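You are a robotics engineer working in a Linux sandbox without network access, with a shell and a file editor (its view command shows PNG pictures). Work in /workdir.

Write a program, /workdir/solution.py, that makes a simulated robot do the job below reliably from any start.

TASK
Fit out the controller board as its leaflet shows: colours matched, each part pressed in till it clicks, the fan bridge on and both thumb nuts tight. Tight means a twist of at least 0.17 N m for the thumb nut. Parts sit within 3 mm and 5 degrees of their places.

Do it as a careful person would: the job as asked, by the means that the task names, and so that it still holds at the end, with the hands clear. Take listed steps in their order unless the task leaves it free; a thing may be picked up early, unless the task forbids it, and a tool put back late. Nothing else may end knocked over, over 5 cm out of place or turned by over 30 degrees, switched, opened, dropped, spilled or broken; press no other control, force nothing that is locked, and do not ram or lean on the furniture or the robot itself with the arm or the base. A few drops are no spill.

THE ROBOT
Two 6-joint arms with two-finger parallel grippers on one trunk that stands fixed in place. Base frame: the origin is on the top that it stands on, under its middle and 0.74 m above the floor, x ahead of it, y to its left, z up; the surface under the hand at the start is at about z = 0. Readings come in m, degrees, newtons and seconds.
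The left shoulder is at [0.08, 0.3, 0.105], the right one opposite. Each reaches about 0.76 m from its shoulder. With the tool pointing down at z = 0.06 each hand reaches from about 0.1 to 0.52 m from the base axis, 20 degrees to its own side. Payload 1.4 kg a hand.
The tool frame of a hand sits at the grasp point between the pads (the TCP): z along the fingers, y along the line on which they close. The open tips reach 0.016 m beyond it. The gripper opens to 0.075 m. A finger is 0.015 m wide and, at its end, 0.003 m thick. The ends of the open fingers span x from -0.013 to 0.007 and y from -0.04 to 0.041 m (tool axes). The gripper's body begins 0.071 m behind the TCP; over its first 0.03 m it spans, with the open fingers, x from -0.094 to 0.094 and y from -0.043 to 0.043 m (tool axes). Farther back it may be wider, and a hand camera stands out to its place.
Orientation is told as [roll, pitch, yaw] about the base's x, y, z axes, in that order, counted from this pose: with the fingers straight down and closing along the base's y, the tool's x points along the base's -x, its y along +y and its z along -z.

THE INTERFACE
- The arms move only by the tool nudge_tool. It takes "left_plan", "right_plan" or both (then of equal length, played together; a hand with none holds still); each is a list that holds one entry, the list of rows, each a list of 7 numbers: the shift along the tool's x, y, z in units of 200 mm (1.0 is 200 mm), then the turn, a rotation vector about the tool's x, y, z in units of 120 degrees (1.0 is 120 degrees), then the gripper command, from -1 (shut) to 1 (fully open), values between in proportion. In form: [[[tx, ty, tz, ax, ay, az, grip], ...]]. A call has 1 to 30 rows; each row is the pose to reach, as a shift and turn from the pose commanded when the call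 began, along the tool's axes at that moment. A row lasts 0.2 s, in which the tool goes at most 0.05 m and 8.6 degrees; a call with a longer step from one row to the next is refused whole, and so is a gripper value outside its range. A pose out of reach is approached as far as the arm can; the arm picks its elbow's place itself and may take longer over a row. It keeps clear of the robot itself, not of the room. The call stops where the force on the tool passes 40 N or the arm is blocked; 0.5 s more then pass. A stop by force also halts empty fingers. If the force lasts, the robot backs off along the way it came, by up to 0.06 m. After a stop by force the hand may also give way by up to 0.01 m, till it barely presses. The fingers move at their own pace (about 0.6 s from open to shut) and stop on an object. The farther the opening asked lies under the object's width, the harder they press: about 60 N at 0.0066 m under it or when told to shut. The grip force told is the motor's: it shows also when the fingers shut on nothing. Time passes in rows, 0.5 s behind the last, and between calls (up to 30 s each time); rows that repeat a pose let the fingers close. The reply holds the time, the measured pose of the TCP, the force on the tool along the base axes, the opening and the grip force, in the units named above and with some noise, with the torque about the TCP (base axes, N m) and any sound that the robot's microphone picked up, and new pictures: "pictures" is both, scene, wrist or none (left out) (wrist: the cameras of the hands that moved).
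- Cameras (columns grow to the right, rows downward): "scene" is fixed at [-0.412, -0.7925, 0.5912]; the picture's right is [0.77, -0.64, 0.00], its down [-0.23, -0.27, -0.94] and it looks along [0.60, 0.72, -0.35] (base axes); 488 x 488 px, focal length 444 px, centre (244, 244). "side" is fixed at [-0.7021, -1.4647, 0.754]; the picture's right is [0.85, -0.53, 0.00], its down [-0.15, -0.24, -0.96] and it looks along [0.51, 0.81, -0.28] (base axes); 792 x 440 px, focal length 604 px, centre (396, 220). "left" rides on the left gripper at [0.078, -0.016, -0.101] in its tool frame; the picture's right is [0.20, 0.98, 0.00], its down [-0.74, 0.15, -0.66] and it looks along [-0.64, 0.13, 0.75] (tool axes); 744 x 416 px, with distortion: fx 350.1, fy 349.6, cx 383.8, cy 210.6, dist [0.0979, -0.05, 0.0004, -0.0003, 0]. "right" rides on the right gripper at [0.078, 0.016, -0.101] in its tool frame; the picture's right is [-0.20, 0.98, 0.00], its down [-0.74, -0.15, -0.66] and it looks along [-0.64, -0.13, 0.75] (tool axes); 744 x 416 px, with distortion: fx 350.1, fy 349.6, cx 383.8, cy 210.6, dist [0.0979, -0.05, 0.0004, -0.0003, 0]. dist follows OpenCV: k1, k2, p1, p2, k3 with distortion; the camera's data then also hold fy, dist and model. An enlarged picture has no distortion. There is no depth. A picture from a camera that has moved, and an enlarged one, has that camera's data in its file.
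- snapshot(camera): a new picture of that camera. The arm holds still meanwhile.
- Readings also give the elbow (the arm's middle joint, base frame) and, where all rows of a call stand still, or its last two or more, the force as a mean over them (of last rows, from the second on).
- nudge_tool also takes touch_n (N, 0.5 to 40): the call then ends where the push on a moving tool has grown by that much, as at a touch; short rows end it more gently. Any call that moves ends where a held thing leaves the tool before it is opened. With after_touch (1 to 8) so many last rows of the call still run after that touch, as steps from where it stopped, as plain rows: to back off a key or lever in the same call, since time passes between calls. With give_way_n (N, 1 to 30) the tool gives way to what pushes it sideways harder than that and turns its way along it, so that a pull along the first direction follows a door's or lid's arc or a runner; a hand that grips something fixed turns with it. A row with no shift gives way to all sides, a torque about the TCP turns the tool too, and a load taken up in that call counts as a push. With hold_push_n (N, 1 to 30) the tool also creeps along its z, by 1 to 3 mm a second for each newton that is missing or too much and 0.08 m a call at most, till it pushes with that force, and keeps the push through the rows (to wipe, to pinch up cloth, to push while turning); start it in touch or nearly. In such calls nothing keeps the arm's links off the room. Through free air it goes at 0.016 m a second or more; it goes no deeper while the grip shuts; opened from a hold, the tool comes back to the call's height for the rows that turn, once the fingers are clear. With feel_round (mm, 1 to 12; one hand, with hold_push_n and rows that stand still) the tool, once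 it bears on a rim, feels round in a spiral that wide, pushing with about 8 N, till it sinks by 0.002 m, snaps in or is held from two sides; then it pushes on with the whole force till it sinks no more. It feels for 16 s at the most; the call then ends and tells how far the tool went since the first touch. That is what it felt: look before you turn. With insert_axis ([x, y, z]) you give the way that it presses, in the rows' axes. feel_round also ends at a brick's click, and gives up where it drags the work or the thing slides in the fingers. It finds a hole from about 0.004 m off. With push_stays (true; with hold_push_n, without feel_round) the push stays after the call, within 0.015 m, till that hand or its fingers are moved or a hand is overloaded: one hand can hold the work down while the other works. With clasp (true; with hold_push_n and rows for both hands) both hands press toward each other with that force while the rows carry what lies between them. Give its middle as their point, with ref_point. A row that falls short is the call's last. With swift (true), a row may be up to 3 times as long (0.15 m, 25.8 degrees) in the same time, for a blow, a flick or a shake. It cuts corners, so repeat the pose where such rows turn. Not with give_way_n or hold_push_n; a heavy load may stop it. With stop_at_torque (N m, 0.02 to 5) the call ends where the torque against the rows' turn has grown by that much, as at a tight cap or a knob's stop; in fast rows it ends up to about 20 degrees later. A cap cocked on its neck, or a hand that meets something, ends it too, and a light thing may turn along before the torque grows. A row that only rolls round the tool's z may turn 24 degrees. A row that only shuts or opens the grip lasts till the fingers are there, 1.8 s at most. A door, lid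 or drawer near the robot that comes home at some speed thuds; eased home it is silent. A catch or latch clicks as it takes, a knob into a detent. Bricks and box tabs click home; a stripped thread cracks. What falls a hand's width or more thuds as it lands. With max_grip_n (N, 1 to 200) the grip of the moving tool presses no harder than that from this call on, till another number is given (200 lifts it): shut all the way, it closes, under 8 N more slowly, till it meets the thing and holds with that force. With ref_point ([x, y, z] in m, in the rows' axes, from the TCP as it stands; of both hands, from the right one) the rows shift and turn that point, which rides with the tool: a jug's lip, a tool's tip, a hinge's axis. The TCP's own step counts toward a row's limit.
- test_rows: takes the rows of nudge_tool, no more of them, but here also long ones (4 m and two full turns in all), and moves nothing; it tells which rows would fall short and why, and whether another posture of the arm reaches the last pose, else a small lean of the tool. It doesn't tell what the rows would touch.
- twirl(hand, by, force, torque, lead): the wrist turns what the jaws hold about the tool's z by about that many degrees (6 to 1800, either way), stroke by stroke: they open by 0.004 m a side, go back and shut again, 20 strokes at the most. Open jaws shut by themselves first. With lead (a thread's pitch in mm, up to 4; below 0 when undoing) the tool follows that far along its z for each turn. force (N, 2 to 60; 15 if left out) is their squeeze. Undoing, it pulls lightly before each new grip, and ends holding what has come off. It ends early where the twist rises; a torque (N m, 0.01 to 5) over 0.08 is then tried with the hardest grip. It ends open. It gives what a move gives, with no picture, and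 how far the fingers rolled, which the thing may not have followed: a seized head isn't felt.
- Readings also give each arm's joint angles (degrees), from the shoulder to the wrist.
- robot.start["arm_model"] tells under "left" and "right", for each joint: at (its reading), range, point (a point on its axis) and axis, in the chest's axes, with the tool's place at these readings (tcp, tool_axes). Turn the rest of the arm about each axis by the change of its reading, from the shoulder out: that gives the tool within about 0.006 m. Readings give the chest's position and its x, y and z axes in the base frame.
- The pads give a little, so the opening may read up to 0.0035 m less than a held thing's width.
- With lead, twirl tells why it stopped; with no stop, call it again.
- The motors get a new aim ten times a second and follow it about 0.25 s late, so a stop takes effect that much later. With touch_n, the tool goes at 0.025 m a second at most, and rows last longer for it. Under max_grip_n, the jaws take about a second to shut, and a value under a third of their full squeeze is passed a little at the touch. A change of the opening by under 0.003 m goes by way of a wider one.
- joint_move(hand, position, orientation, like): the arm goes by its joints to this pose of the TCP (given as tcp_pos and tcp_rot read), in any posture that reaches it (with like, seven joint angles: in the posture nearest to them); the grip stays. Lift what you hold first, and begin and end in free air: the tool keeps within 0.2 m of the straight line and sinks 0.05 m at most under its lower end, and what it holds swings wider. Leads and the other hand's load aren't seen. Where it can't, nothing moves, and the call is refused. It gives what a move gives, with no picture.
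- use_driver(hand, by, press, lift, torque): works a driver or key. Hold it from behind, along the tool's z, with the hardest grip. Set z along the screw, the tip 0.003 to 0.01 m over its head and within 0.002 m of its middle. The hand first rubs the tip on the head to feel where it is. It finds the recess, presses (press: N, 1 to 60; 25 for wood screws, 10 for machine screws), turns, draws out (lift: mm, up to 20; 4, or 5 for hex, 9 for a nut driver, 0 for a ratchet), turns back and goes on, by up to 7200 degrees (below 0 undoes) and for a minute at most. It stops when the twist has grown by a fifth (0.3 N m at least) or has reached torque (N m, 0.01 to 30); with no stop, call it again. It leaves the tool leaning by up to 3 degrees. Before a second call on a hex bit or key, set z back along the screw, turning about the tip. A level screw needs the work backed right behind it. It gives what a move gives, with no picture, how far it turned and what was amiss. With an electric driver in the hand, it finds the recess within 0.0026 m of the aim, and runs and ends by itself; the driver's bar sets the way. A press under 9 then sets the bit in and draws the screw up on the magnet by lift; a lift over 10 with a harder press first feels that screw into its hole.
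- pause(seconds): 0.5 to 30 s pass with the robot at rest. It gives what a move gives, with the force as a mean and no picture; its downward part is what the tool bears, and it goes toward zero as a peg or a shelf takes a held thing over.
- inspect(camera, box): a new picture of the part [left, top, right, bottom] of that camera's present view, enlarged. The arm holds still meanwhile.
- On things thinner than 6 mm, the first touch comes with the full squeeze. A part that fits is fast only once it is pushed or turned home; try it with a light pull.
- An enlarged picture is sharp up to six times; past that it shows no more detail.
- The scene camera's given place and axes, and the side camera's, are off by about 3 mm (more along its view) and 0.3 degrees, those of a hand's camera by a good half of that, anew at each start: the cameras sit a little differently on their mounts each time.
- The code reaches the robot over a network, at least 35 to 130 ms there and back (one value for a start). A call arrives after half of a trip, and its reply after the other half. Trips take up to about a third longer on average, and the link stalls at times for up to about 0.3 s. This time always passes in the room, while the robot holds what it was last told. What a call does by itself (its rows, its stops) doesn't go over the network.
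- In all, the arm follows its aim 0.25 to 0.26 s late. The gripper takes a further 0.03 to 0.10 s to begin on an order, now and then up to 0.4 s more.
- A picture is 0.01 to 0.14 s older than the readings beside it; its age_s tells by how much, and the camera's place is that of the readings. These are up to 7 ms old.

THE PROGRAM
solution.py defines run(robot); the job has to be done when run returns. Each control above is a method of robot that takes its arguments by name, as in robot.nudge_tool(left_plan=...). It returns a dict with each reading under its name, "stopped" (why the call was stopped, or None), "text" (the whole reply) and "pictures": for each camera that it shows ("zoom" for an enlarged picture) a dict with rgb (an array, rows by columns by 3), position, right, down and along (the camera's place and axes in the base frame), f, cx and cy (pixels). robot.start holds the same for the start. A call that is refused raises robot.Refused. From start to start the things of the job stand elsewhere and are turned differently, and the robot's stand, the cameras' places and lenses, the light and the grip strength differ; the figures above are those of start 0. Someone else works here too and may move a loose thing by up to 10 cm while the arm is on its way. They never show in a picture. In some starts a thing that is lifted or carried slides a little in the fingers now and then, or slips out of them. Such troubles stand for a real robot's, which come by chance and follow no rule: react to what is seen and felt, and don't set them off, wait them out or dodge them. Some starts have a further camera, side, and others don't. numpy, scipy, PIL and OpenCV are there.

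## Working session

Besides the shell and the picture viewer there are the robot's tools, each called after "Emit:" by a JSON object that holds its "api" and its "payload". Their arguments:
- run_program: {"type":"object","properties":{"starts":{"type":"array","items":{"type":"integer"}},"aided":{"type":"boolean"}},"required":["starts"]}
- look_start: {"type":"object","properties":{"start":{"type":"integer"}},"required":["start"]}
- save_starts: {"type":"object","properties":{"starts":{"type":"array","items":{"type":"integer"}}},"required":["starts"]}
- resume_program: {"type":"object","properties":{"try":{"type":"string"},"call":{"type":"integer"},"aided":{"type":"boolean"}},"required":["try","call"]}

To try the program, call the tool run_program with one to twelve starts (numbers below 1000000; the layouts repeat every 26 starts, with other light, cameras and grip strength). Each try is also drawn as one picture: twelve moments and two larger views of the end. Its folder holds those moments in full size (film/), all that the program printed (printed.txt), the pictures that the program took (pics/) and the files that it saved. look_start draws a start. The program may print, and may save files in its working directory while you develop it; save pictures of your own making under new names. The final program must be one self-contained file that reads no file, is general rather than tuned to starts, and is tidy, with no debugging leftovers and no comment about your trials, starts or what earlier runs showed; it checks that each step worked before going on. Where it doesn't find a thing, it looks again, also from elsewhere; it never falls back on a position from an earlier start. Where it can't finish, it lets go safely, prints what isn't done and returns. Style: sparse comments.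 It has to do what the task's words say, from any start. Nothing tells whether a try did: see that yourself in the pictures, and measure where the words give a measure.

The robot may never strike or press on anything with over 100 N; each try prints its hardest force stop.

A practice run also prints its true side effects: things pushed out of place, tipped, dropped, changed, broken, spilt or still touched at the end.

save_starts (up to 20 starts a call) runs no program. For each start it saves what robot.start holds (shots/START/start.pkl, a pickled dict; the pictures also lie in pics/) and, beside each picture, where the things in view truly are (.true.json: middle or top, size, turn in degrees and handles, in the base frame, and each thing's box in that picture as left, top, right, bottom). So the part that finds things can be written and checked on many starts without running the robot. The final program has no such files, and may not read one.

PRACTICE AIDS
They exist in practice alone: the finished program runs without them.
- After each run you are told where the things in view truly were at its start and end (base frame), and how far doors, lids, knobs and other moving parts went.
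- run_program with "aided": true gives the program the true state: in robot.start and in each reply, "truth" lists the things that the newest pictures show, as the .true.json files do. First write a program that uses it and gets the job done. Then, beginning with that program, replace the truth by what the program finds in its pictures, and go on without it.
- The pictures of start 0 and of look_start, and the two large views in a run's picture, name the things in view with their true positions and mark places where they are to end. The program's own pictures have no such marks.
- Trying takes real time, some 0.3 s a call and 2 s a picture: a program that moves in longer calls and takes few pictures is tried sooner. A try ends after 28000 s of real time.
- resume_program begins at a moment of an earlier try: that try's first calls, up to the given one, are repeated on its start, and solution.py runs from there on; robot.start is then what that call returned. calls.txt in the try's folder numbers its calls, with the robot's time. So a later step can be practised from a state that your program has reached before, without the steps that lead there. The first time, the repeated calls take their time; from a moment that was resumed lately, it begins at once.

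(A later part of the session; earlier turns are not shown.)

```bash
cd /workdir && cut -c1-230 runs/015_start2/log.txt | head -120
```

```text
[66 105s 90] calib [6, 5] rms [0.5, 1.04, 1.22, 0.23, 0.16, 0.11] stand [-3.   0.1 -0.6] [array([-0.2,  0.2,  0.6,  1.5,  1.4,  0.2]), array([-0.1,  0.5,  0.1,  3.5,  2.4,  3.4])] [array([0.5, 0.5, 0.1]), array([0.2, 0.1, 0. ])] [
[66 105s 164] stock [('yellow fuse', 0.64, 1.0), ('terminal block', 0.52, 1.0), ('terminal block', 0.47, 1.0)] 20
[66 105s 164] CHECKPOINT 0 call 66
[66 105s 165] plan red driver module right lean 0 w 0.033 final True cost 0.3
[68 136s 174] TROUBLE red driver module Halted('out of reach')
[72 141s 176] plan red driver module right lean -10 w 0.033 final True cost 0.5
[77 160s 185] examine 1 red driver module 0.87 0.85 [ 0.1  1.6 -0.1  0.   0.   0.3]
[79 165s 188] picked [-0.5 -0.9 -0.6 -0.1  0.1 -0.2] gap 0.0322 w 0.033
[82 173s 194] sight 2 0.78 357 0.78 294 inhand [-0.5  0.4  0.4  0.1 -0.3 -0.2] host [ 0.2  0.4  0.5  0.1  0.1 -0.1]
[83 179s 197] entered [ 0.4  1.   2.3  0.3 -0.1 -0. ] [1.1, 0.2, 0.6]
[84 180s 198]   press 6 -4.1 [-0.5, 0.4, 3.7] ['heard: snap']
[86 181s 199] sight 3 0.78 315 0.74 273 inhand [ 0.1 -0.   0.4 -0.   0.  -0. ] host [-0.   0.5  0.   0.1  0.1 -0.1]
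[86 181s 199] SEATED red driver module right -10 33 true-held(tool) [ 1.2  0.3 -1.1  0.   0.4  0. ] true-now [ 1.1  0.4 -1.5  0.   0.4  0. ]
[89 184s 202] CHECKPOINT 1 call 89
[89 184s 203] plan blue driver module right lean 0 w 0.023 final True cost 0.3
[92 194s 208] examine 4 blue driver module 0.99 0.9 [ 0.9  1.1  0.3  0.   0.  -0.3]
[94 199s 210] picked [-0.3 -0.8 -1.4 -0.1  0.1 -0. ] gap 0.0219 w 0.023
[97 206s 216] sight 5 0.74 326 0.92 834 inhand [ 0.  -0.1 -0.6 -0.   0.4  0.1] host [ 0.1  0.1  0.2  0.1  0.1 -0. ]
[98 212s 220] entered [ 0.4  0.5  2.8  0.1 -0.3  0. ] [0.4, 0.8, 1.8]
[99 213s 221]   press 6 -4.3 [-1.8, -1.7, 3.1] ['heard: snap']
[101 214s 222] sight 6 0.74 316 0.91 757 inhand [ 0.2  0.  -0.2  0.   0.4  0.1] host [ 0.2  0.4 -0.2  0.   0.1  0.1]
[101 214s 222] SEATED blue driver module right 0 23 true-held(tool) [ 0.6  0.2 -0.8  0.   0.3  0. ] true-now [ 0.4  0.1 -0.6 -0.  -0.1 -0. ]
[104 218s 225] CHECKPOINT 4 call 104
[104 218s 226] plan red heat sink left lean -10 w 0.014 final True cost 0.3
[109 230s 232] examine 7 red heat sink 1.02 0.91 [ 0.6 -1.1 -0.3  0.  -0.  -2. ]
[111 234s 234] picked [ 0.6  0.2 -0.8 -0.1 -0.   0.2] gap 0.013 w 0.014
[114 241s 239] sight 8 0.68 156 0.85 613 inhand [-1.3 -1.   0.4 -0.2 -0.5 -0.2] host [-0.  -0.3  1.  -0.2  0.1 -0. ]
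[115 246s 243] entered [-0.1  0.1  2.6 -0.  -0.  -0.1] [1.5, -2.4, 2.6]
[116 247s 244]   press 6 -4.1 [-2.5, 3.5, 2.9] ['heard: snap']
[118 248s 245] sight 9 0.62 130 0.84 572 inhand [ 0.1 -0.1  0.2 -0.  -0.2 -0. ] host [-0.9 -0.3  0.6 -0.2  0.2 -0.2]
[118 248s 245] SEATED red heat sink left -10 14 true-held(tool) [ 1.  -0.5 -0.7 -0.1  0.4 -0.1] true-now [ 0.9 -0.4 -0.9 -0.1  0.6 -0. ]
[121 252s 248] CHECKPOINT 8 call 121
[123 255s 250] examine 10 terminal block 0.95 0.86 [-1.1 -0.9 -0.3  0.   0.  -0.1]
[123 255s 251] plan terminal block right lean 10 w 0.023 final True cost 0.1
[129 278s 262] examine 11 terminal block 0.93 0.85 [ 0.6  3.2  0.1 -0.  -0.  -0. ]
[131 283s 264] picked [-0.4 -0.3 -0.6 -0.1 -0.   0.2] gap 0.022 w 0.023
[136 298s 275] sight 12 0.84 340 0.78 509 inhand [ 1.2 -0.3 -0.3 -0.1 -0.1  0.1] host [-1.1 -0.4  0.4  0.   0.1 -0.1]
[137 304s 279] entered [ 0.3  0.7  3.4  0.1 -0.4  0. ] [1.3, 0.5, 1.5]
[138 305s 279]   press 6 -4.1 [1.0, 1.9, 5.4] ['heard: snap']
[140 306s 281] sight 13 0.82 317 0.8 454 inhand [ 0.2  0.1 -0.   0.   0.   0.1] host [-0.  -0.2 -0.3 -0.   0.  -0.1]
[140 306s 281] SEATED terminal block right 10 23 true-held(tool) [-0.1  0.1  0.6 -0.2  0.5  0. ] true-now [-0.3 -0.1  0.6 -0.2  0.5 -0.1]
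[143 310s 283] CHECKPOINT 12 call 143
[143 310s 284] plan relay left lean -10 w 0.026 final True cost 0.6
[148 321s 290] examine 14 relay 0.99 0.94 [-0.2 -1.7 -0.7 -0.  -0.   1.5]
[150 327s 292] picked [ 0.1  0.6 -1.2  0.   0.1  0. ] gap 0.0249 w 0.026
[154 335s 299] sight 15 0.76 171 0.89 1187 inhand [-0.3 -0.   0.1  0.1  1.1  0.1] host [ 0.5 -0.1  0.4 -0.1 -0.2 -0. ]
[155 341s 303] entered [ 0.2 -0.3  4.6 -0.1 -0.2  0. ] [2.0, -3.7, 3.9]
[156 342s 303]   press 6 -0.8 [2.0, -2.4, 6.6] []
[157 343s 304]   press 10 -1.9 [-0.1, 0.5, 9.2] []
[158 344s 305]   press 14 -3.8 [0.3, -0.5, 12.4] []
[159 345s 305]   press 18 -5.2 [-3.0, 2.9, 13.9] []
[160 346s 306]   press 22 -9.2 [0.3, 1.3, 18.9] ['heard: snap']
[162 347s 308] sight 16 0.84 162 0.89 1046 inhand [ 0.7  0.  -0.3  0.   0.2 -0.1] host [-0.6 -0.4 -0.2 -0.  -0.1 -0.1]
[162 347s 308] SEATED relay left -10 26 true-held(tool) [ 1.  -0.1 -1.3  0.3  0.   0.1] true-now [ 0.3 -0.1 -1.   0.2 -0.2  0.2]
[165 351s 310] CHECKPOINT 13 call 165
[165 351s 311] plan processor module left lean 0 w 0.022 final True cost 0.6
[168 360s 316] examine 17 processor module 0.89 0.84 [-0.9 -0.3  0.4 -0.   0.   0.2]
[170 365s 318] picked [-0.1  0.5 -0.4  0.   0.1  0.1] gap 0.0209 w 0.022
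[173 371s 324] sight 18 0.71 253 0.79 1094 inhand [-0.1 -0.9 -0.1 -0.3 -0.8 -0. ] host [-0.4  0.7  0.4  0.   0.1  0. ]
[174 377s 327] entered [ 1.  -0.8 -0.3  0.  -0.1  0.1] [1.0, -0.4, 1.1]
[175 378s 328]   press 6 -1.1 [-3.7, 5.2, 3.7] []
[176 379s 328]   press 10 -1.7 [0.1, 0.4, 8.8] []
[177 380s 329]   press 14 -2.0 [-0.3, 1.3, 11.9] []
[178 381s 330]   press 18 -2.8 [-0.9, 1.5, 16.6] []
[179 382s 331]   press 22 -3.4 [-3.4, 2.5, 19.7] []
[180 383s 331]   press 26 -4.1 [-0.2, -0.5, 24.8] []
[181 384s 332]   press 30 -4.9 [-1.9, 3.3, 27.6] []
[183 385s 334] sight 19 0.68 241 0.75 957 inhand [-0.3 -0.2 -0.6 -0.1 -1.2  0.1] host [-0.4  1.5  0.9  0.1  0.2  0.1]
[184 391s 338] entered [ 0.6 -1.4 -0.3 -0.1  0.2 -0.3] [4.3, -6.2, 3.5]
[185 392s 339]   press 6 -0.8 [0.3, 0.3, 5.3] []
[186 393s 340]   press 10 -1.6 [-1.0, 0.9, 8.5] []
[187 394s 341]   press 14 -2.4 [0.8, -2.2, 14.5] []
[188 395s 341]   press 18 -2.9 [-0.1, 1.1, 16.1] []
[189 396s 342]   press 22 -3.3 [-2.6, 2.8, 19.4] []
[190 397s 343]   press 26 -4.0 [0.0, 0.3, 24.0] []
[191 398s 344]   press 30 -5.0 [-2.1, 1.9, 26.6] []
[193 399s 346] sight 20 0.68 244 0.75 961 inhand [ 0.1 -0.1 -0.4 -0.1 -0.4  0. ] host [-0.9  1.1  1.3  0.1  0.1  0. ]
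[194 405s 350] entered [ 0.4 -1.  -0.4  0.1  0.4 -0.2] [4.3, -6.7, 3.1]
[195 406s 351]   press 6 -0.7 [0.3, 0.5, 5.3] []
[196 407s 351]   press 10 -1.4 [-0.9, 0.3, 9.7] []
[197 408s 352]   press 14 -2.3 [0.0, -1.4, 12.9] []
[198 409s 353]   press 18 -2.6 [-1.8, 1.4, 15.5] []
[199 410s 353]   press 22 -3.4 [1.0, -0.7, 21.0] []
[200 411s 354]   press 26 -3.8 [0.2, -0.3, 24.0] []
[201 412s 355]   press 30 -4.5 [-2.2, 2.5, 27.2] []
[203 414s 357] sight 21 0.71 250 0.76 972 inhand [ 0.4  0.1 -0.3 -0.  -0.1  0. ] host [-1.1  1.2  1.   0.1  0.1 -0.1]
[204 419s 361] entered [ 0.9 -0.3  0.1  0.  -0.   0. ] [1.2, -0.8, 0.5]
[205 420s 361]   press 6 -0.8 [1.2, -1.8, 7.2] []
[206 421s 362]   press 10 -1.6 [-2.3, 3.6, 8.9] []
[207 422s 362]   press 14 -2.2 [1.3, -2.1, 14.9] []
[208 423s 363]   press 18 -2.7 [-0.8, 1.4, 16.1] []
[209 424s 364]   press 22 -3.5 [0.8, -1.6, 20.9] []
[210 425s 364]   press 26 -3.9 [-1.5, 0.5, 23.0] []
[211 426s 365]   press 30 -5.4 [-1.2, 1.0, 26.7] []
[212 428s 366] TROUBLE processor module Failed('it does not click in')
[215 431s 368] plan processor module right lean 0 w 0.022 final True cost 0.5
[220 444s 377] examine 22 processor module None
[267 527s 530] stock [('terminal block', 0.52, 1.0)] 19
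[267 527s 530] TROUBLE processor module Failed('it is not where it was')
[309 614s 652] stock [('yellow fuse', 0.58, 1.0)] 19
[351 702s 759] stock [('yellow fuse', 0.65, 1.0)] 19
[393 789s 888] stock [('terminal block', 0.6, 1.0)] 19
[435 876s 1023] stock [('yellow fuse', 0.61, 1.0)] 19
[477 963s 1164] stock [('yellow fuse', 0.61, 1.0), ('terminal block', 0.54, 1.0)] 19
[477 963s 1164] NOT FITTED
[477 963s 1164] CHECKPOINT 15 call 477
[477 963s 1165] plan blue fuse right lean 0 w 0.009 final True cost 0.1
[480 1002s 1185] examine 23 blue fuse 0.93 0.82 [-0.4  2.1 -2.   2.6 -0.   1.8]
[482 1006s 1188] picked [-0.6 -0.3 -1.8 -0.2  0.1  0.1] gap 0.0079 w 0.009
[485 1014s 1195] sight 24 0.72 79 0.9 858 inhand [ 0.1 -0.3 -0.3 -0.1  0.8 -0.3] host [-0.6  0.5 -0.4 -0.   0.1  0.2]
[486 1020s 1200] entered [ 0.7  0.7  4.   0.  -0.3  0.2] [1.1, 0.0, 4.9]
[487 1020s 1201]   press 6 -0.9 [0.3, -0.8, 6.1] []
[488 1022s 1201]   press 10 -2.3 [-0.9, -0.7, 8.1] []
[489 1022s 1202]   press 14 -5.2 [-0.3, -1.4, 10.3] []
[490 1024s 1204]   press 18 -7.2 [0.5, -1.0, 12.8] ['heard: snap']
[492 1024s 1206] sight 25 0.67 60 0.87 806 inhand [ 0.2 -0.1 -0.  -0.  -0.3 -0.1] host [-0.4  0.2 -0.9 -0.1  0.1  0.2]
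[492 1024s 1206] SEATED blue fuse right 0 9 true-held(tool) [ 1.9  0.2 -1.5 -0.4  0.6  0.2] true-now [ 1.7  0.2 -1.5 -0.4  0.8  0.3]
[495 1028s 1208] CHECKPOINT 16 call 495
[496 1032s 1211] END
```

```bash
cd /workdir; wc -l src/*.py; ls runs | tail -20
```

```text
  228 src/a_geo.py
  123 src/b_models.py
  190 src/c_track.py
   72 src/d_kin.py
  139 src/e_arm.py
  199 src/f_find.py
   61 src/g_calib.py
   69 src/h_map.py
  177 src/i_plan.py
  339 src/j_job.py
 1597 total
005_start0
006_start0
007_start0
008_start0
009_start0
010_start3
011_start0
012_start0
013_start0
013_start1
013_start11
013_start14
013_start15
013_start19
013_start2
013_start23
013_start5
013_start8
014_start0
015_start2
```

```bash
cd /workdir; cat src/j_job.py
```

```text
# ---------------------------------------------------------------- the job

PARKED = (-40, -10, 90, 85, 90, 0)
SURVEY = ([(turn, 0, 90, 85, 130, -100) for turn in (-20, 15, 50, 80)]
          + [(turn, 0, 90, 85, 50, 100) for turn in (30, 0, -30, -60)])
HELD = (0.0015, 0.0005, 0.0012, 0.01, 0.04, 0.015)
Seat = namedtuple("Seat", "kind pose depth")


def seat(kind, x, y, z=0.0, depth=RIM):
    return Seat(kind, frame(place=np.array([x, y, z]) * MM), depth * MM)


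STEPS = [
    [seat(kind, x, 44) for kind, x in zip(DRIVERS, COLUMNS)],
    [seat(kind, x, 49, 17.9, 3.9) for kind, x in zip(HEAT_SINKS, COLUMNS)],
    [seat(TERMINAL, x, -52) for x in COLUMNS],
    [seat(RELAY, -4, -8), seat(PROCESSOR, -66, -8)],
    [seat(kind, x, -8) for kind, x in zip(FUSES, FUSE_COLUMNS)],
    [seat(BRIDGE, 0, 44, STANDOFF, STUD)],
    [seat(NUT, x, y, STANDOFF + STUD, 0) for x, y in STUD_PLACES],
]


class Failed(Exception):
    """A step did not work out."""


class Part:
    def __init__(self, match):
        self.kind, self.pose, self.merit = match.kind, match.pose, match.merit
        self.fitted, self.banned = False, set()

    @property
    def middle(self):
        return apply(self.pose, self.kind.shape.centre)


class Job:
    def __init__(self, robot):
        self.robot = robot
        self.arms = [Arm(robot, side) for side in ("left", "right")]
        self.parts, self.assembly, self.clutter = [], BOARD.shape, np.zeros(MAP.shape[:2], np.float32)
        self.calibration = self.working = None

    @property
    def board(self):
        return self.calibration.board

    def bodies(self, without=None):
        return ([(self.assembly, self.board)] + [(ARM_FOOT, arm.foot) for arm in self.arms]
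                + [(part.kind.shape, part.pose) for part in self.parts if part is not without and not part.fitted])

    def ground(self, without=None):
        return Ground(self.clutter, self.bodies(without))

    # ------------------------------------------------------------ moving about

    def travel(self, arm, joints, part=None, held=None, settle=True):
        """Moves over everything to these joint angles, after parking the other arm."""
        if self.working not in (None, arm):
            self.park()
        self.working = arm
        load = np.zeros((0, 3)) if part is None else apply(held, part.kind.shape.skin(6))
        route = self.ground(part).route(arm, arm.joints, joints, max(arm.gap, arm.opening), load)
        arm.play(route + (arm.settling(joints) if settle else [joints]), pace=0.04 if part else 0.048)

    def park(self):
        if self.working:
            self.travel(self.working, self.working.posture(PARKED), settle=False)
            self.working = None

    # ------------------------------------------------------------ looking round

    def sweep(self):
        """Pictures of the whole table from high above."""
        self.park()
        shots = []
        for arm in self.arms:
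            arm.opening = 0.004
            for posture in SURVEY:
                arm.play([arm.posture(posture)] * 2, pace=0.048)
                shots.append(arm.snapshot())
            arm.play([arm.posture(PARKED)], pace=0.048)
        return shots

    def look_at_board(self, arm, count):
        """Pictures of the board from postures as unlike each other as can be."""
        options, _ = self.ground().outlooks(arm, self.board[:3, 3], (0.13, 0.2, 0.3))
        options = options[arm.pose_at(options)[:, 2, 3] > 0.12]
        chosen, shots = [arm.posture(posture) for posture in SURVEY], []
        for _ in range(count if len(options) else 0):
            unlikeness = np.linalg.norm((options[:, None] - chosen) * [1, 2, 2, 1, 1, 0.5], axis=2).min(1)
            chosen.append(options[unlikeness.argmax()])
        for joints in sorted(chosen[len(SURVEY):], key=lambda joints: joints[5]):
            with contextlib.suppress(Halted):
                self.travel(arm, joints, settle=False)
                shots.append(arm.snapshot())
        return shots

    def take_stock(self, shots):
        """Finds the loose parts and whatever else stands on the table."""
        views = [shot.view() for shot in shots]
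        wanted = [seat.kind for step in STEPS for seat in step]
        self.parts = [part for part in self.parts if part.fitted]
        for part in self.parts:
            wanted.remove(part.kind)
        self.parts += map(Part, survey_parts(views, wanted, self.bodies()))
        self.clutter = clutter_heights(views, self.bodies())
        dev("stock", [(p.kind.name, round(float(p.merit), 2), round(float(p.pose[2, 2]), 2)) for p in self.parts if p.merit < .65 or p.pose[2, 2] < .999], len(self.parts))  #dev

    def prepare(self):
        for arm in self.arms:
            arm.play([np.r_[arm.joints[0], arm.posture(PARKED)[1:5], arm.joints[5]]])
        for _ in range(2):
            shots = self.sweep()
            for arm in self.arms:
                arm.gains = balance([shot for shot in shots if shot.arm is arm])
                arm.mount_error += measure_mount(arm.first_shot)
            board = locate_board(shots)
            if board is not None:
                break
        else:
            raise Failed("the board was not found")
        self.calibration = Calibration(self.arms, board)
        self.calibration.take(shots, 0.04)
        self.clutter = clutter_heights([shot.view() for shot in shots], self.bodies())
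        closer = [shot for arm in self.arms for shot in self.look_at_board(arm, 5)]
        self.calibration.take(closer, 0.04)
        self.calibration.take(shots + closer, 0.015)
        dev_calibration(self)  #dev
        self.take_stock(shots + closer)

    def examine(self, arm, part):
        """Places the part anew by an enlarged picture; tells whether it was there."""
        shape = part.kind.shape
        shot = arm.snapshot() if part.kind is BRIDGE else arm.zoom(part.middle, shape.radius + 0.012)
        others = shot.gripper() + self.bodies(part)
        match = recognise([shot.view()], part.kind, part.middle, part.kind.rests[:1], others)
        if not match or match.merit < 0.8 or not upright(part.pose):
            match = recognise([shot.view()], part.kind, part.middle, part.kind.rests, others)
        dev_examine(shot, part, match, others)  #dev
        if not match or match.merit < 0.45:
            return False
        part.pose = min(match.pose @ part.kind.turns, key=lambda pose: np.linalg.norm(step_between(part.pose, pose)[3:]))
        part.merit = match.merit
        return True

    def overlook(self, point, distance, skip=0):
        """Brings a camera over the point, from another side for each one skipped; gives its arm."""
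        ground = self.ground()
        options = [(cost + 0.3 * np.abs(joints - arm.joints).max() + 0.5 * (arm is not self.working), arm, joints)
                   for arm in self.arms for joints, cost in zip(*ground.outlooks(arm, point, [distance]))]
        for _ in range(skip + 1):
            if not options:
                raise Failed("there is no way to look at it")
            _, arm, joints = min(options, key=lambda option: option[0])
            options = [option for option in options if option[1] is not arm or np.abs(option[2] - joints).max() > 50 * DEG]
        arm.opening = 0.004
        self.travel(arm, joints, settle=False)
        return arm

    def search(self, part):
        """Finds a part that isn't where it was: first near by, then all over the table."""
        shots = []
        for skip in range(2):
            with contextlib.suppress(Failed, Halted):
                shots.append(self.overlook(part.middle * [1, 1, 0], 0.19, skip).snapshot())
                for match in survey_parts([shot.view() for shot in shots], [part.kind], self.bodies(part)):
                    if match.merit > 0.55:
                        part.pose, part.merit = match.pose, match.merit
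                        dev("found again", part.middle, match.merit)  #dev
                        return
        self.take_stock(self.sweep())

    # ------------------------------------------------------------ handling parts

    def approach(self, part, seat):
        """Hovers over the part until its place and the plan for it hold; gives the move."""
        if part.merit < 0.6 or not upright(part.pose):
            self.examine(self.overlook(part.middle, 0.08), part)
        move = None
        for _ in range(5):
            if move is None:
                move = self.ground(part).plan(self.arms, part.kind, part.pose, self.board @ seat.pose, part.banned)
                dev("plan", part.kind.name, move.arm.side, "lean", move.grasp.lean, "w", move.grasp.width, "final", move.final, "cost", round(move.cost, 1))  #dev
                if not np.isfinite(move.cost):
                    raise Failed("there is no way to grasp it")
            arm, part.pose = move.arm, move.source
            arm.opening = move.grasp.width + SLACK
            try:
                self.travel(arm, arm.joints_for(shifted(part.pose @ move.grasp.tool, Z * HOVER)))
            except Halted:
                part.banned.add((arm, move.grasp.lean, *move.grasp.tool[:3, 1].round()))
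                raise
            if not self.examine(arm, part):
                self.search(part)
                raise Failed("it is not where it was")
            change = step_between(move.source, part.pose)
            cost = self.ground(part).costs(arm, part.pose @ move.grasp.tool, arm.opening)
            if np.linalg.norm(change[:3]) < 0.006 and np.linalg.norm(change[3:]) < 12 * DEG and cost < move.cost + 3:
                return move
            move = None
        raise Failed("its place stays unclear")

    def pick(self, part, move):
        """Takes the part and lifts it; gives its pose in the tool's frame."""
        arm, grasp = move.arm, move.grasp
        tool = part.pose @ grasp.tool
        above = arm.joints_for(shifted(tool, Z * HOVER))
        arm.play([above] + arm.line(arm.pose_at(above), shifted(tool, Z * 0.003)) + arm.settling(arm.joints_for(tool), 0.7))
        miss = step_between(tool, arm.pose)
        if np.linalg.norm(miss[:3]) > 0.005:
            raise Failed("the fingers met something")
        arm.grip(0)
        dev("picked", miss / POSE_UNITS, "gap", arm.gap, "w", grasp.width)  #dev
        shift = (arm.pose[:3, 3] - tool[:3, 3]) @ tool[:3, :3] * [1, 0, 1]
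        if abs(arm.gap + MM - grasp.width) > 0.003:
            raise Failed("the grasp missed")
        arm.play(arm.line(tool, shifted(tool, Z * HOVER)))
        return shifted(inv(grasp.tool), -shift)

    def release(self, arm, width):
        """Lets go where the hand is and draws it up."""
        arm.play([arm.joints], pace=0.05)
        arm.grip(min(width + 0.007, WIDE_OPEN))
        arm.play(arm.line(arm.pose, shifted(arm.pose, Z * HOVER)))

    def carry(self, part, move, held, pose):
        """Brings the held part to this pose."""
        arm, start = move.arm, part.pose
        self.travel(arm, arm.joints_for(pose @ inv(held)), part, held)
        part.pose = pose
        if arm.gap < move.grasp.width - 0.004:
            part.pose, part.merit = start, 0
            raise Failed("it slipped out")

    def set_down(self, part, move, held):
        arm = move.arm
        self.carry(part, move, held, shifted(move.target, Z * 0.008))
        held, _ = self.sight(arm, part, move, held)
        joints = arm.joints_for(move.target @ inv(held))
        arm.play(arm.settling(joints, 0.5) + [arm.pushing(joints, -2 * Z)] * 2)
        part.pose, part.banned = move.target, set()
        self.release(arm, move.grasp.width)

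    def sight(self, arm, part, move, held, doubt=HELD):
        """The held part's pose in the tool's frame and the board's pose, both by one picture."""
        shape = part.kind.shape
        shot = arm.snapshot() if part.kind is BRIDGE else arm.zoom(apply(arm.pose @ held, shape.centre * [1, 1, 0.5]), shape.radius + 0.016)
        view, tool, gripper = shot.view(), shot.tool(), shot.gripper(move.grasp.width)
        fit = Fit([view], shape, tool @ held, doubt, gripper + self.bodies(part), (4, 3, 2, 1, 0.6), tool[:3, :3])
        host = Fit([view], self.assembly, self.board, (0.003, 0.003, 0.0015, 0.004, 0.004, 0.01),
                   gripper + [(shape, fit.pose)], (4, 3, 2, 1, 0.6))
        dev_sight(self, view, tool, held, fit, host)  #dev
        return inv(tool) @ fit.pose, host.pose if host.count > 40 else self.board

    def enter(self, arm, held, place, depth, swing):
        """Lowers the held part into its place with a small circling; gives the height still to go."""
        def joints(height, turn=0.0, radius=0.0):
            return arm.joints_for(shifted(place, [radius * np.cos(turn), radius * np.sin(turn), height]) @ inv(held))

        heights = np.r_[np.linspace(depth + 1.5 * MM, depth - 2.5 * MM, 12), np.linspace(depth - 3.5 * MM, -2 * MM, 4)]
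        radii = np.r_[np.full(12, swing), np.linspace(swing, 0, 4)]
        arm.play(arm.settling(joints(depth + 2.5 * MM))[:-1]
                 + [joints(height, 2.4 * k, radius) for k, (height, radius) in enumerate(zip(heights, radii))])
        dev("entered", step_between(place, arm.pose @ held) / POSE_UNITS, arm.reply[arm.side + "_ft_force"])  #dev
        return (arm.pose @ held)[2, 3] - place[2, 3]

    def press(self, arm):
        """Pushes straight down, harder and harder; tells whether it clicked."""
        joints = arm.joints
        for force in (6, 10, 14, 18, 22, 26, 30):
            text = arm.play([arm.pushing(joints, -Z * force)] * 2)
            dev("  press", force, round((arm.pose[2, 3] - arm.pose_at(joints)[2, 3]) / MM, 1), arm.reply[arm.side + "_ft_force"], [l for l in text.split("\n") if "heard" in l])  #dev
            if "snap" in text:
                return True
        return False

    def insert(self, part, move, held, seat):
        arm, turn = move.arm, inv(self.board @ seat.pose) @ move.target
        self.carry(part, move, held, shifted(move.target, Z * (seat.depth + 0.005)))
        for attempt in range(4):
            held, board = self.sight(arm, part, move, held)
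            place = board @ seat.pose @ turn
            left = self.enter(arm, held, place, seat.depth, (1.5 + 0.5 * attempt) * MM)
            if part.kind in (BRIDGE, NUT):  #dev
                return dev_special(self, part, move, held, seat, place)  #dev
            if self.press(arm):
                dev_seated(self, arm, part, move, held, seat, turn)  #dev
                break
            arm.play(arm.line(arm.pose, shifted(place, Z * (seat.depth + 0.004)) @ inv(held)))
        else:
            raise Failed("it does not click in")
        self.mark_fitted(part, seat.pose @ turn)
        self.release(arm, move.grasp.width)

    def mark_fitted(self, part, pose):
        part.fitted = True
        self.assembly = Shape(self.assembly.pieces + [piece.placed(pose) for piece in part.kind.shape.pieces], 2.0)

    def recover(self):
        """Lets go and lifts the hand."""
        arm = self.working
        if arm:
            with contextlib.suppress(Halted):
                self.release(arm, arm.gap + 0.003)

    def fill(self, seat):
        """Gets a part into the seat; tells whether that worked."""
        for _ in range(7):
            loose = [part for part in self.parts if part.kind is seat.kind and not part.fitted]
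            try:
                if not loose:
                    self.take_stock(self.sweep())
                    continue
                part = min(loose, key=lambda part: part.middle @ self.board[:3, 0])
                move = self.approach(part, seat)
                held = self.pick(part, move)
                if move.final:
                    self.insert(part, move, held, seat)
                    return True
                self.set_down(part, move, held)
            except (Failed, Halted) as trouble:
                dev("TROUBLE", seat.kind.name, repr(trouble))  #dev
                self.recover()
        return False


def run(robot):
    job = Job(robot)
    job.prepare()
    for step in STEPS:
        for seat in step:
            if not job.fill(seat):
                print("Not fitted:", seat.kind.name)
    job.park()
```

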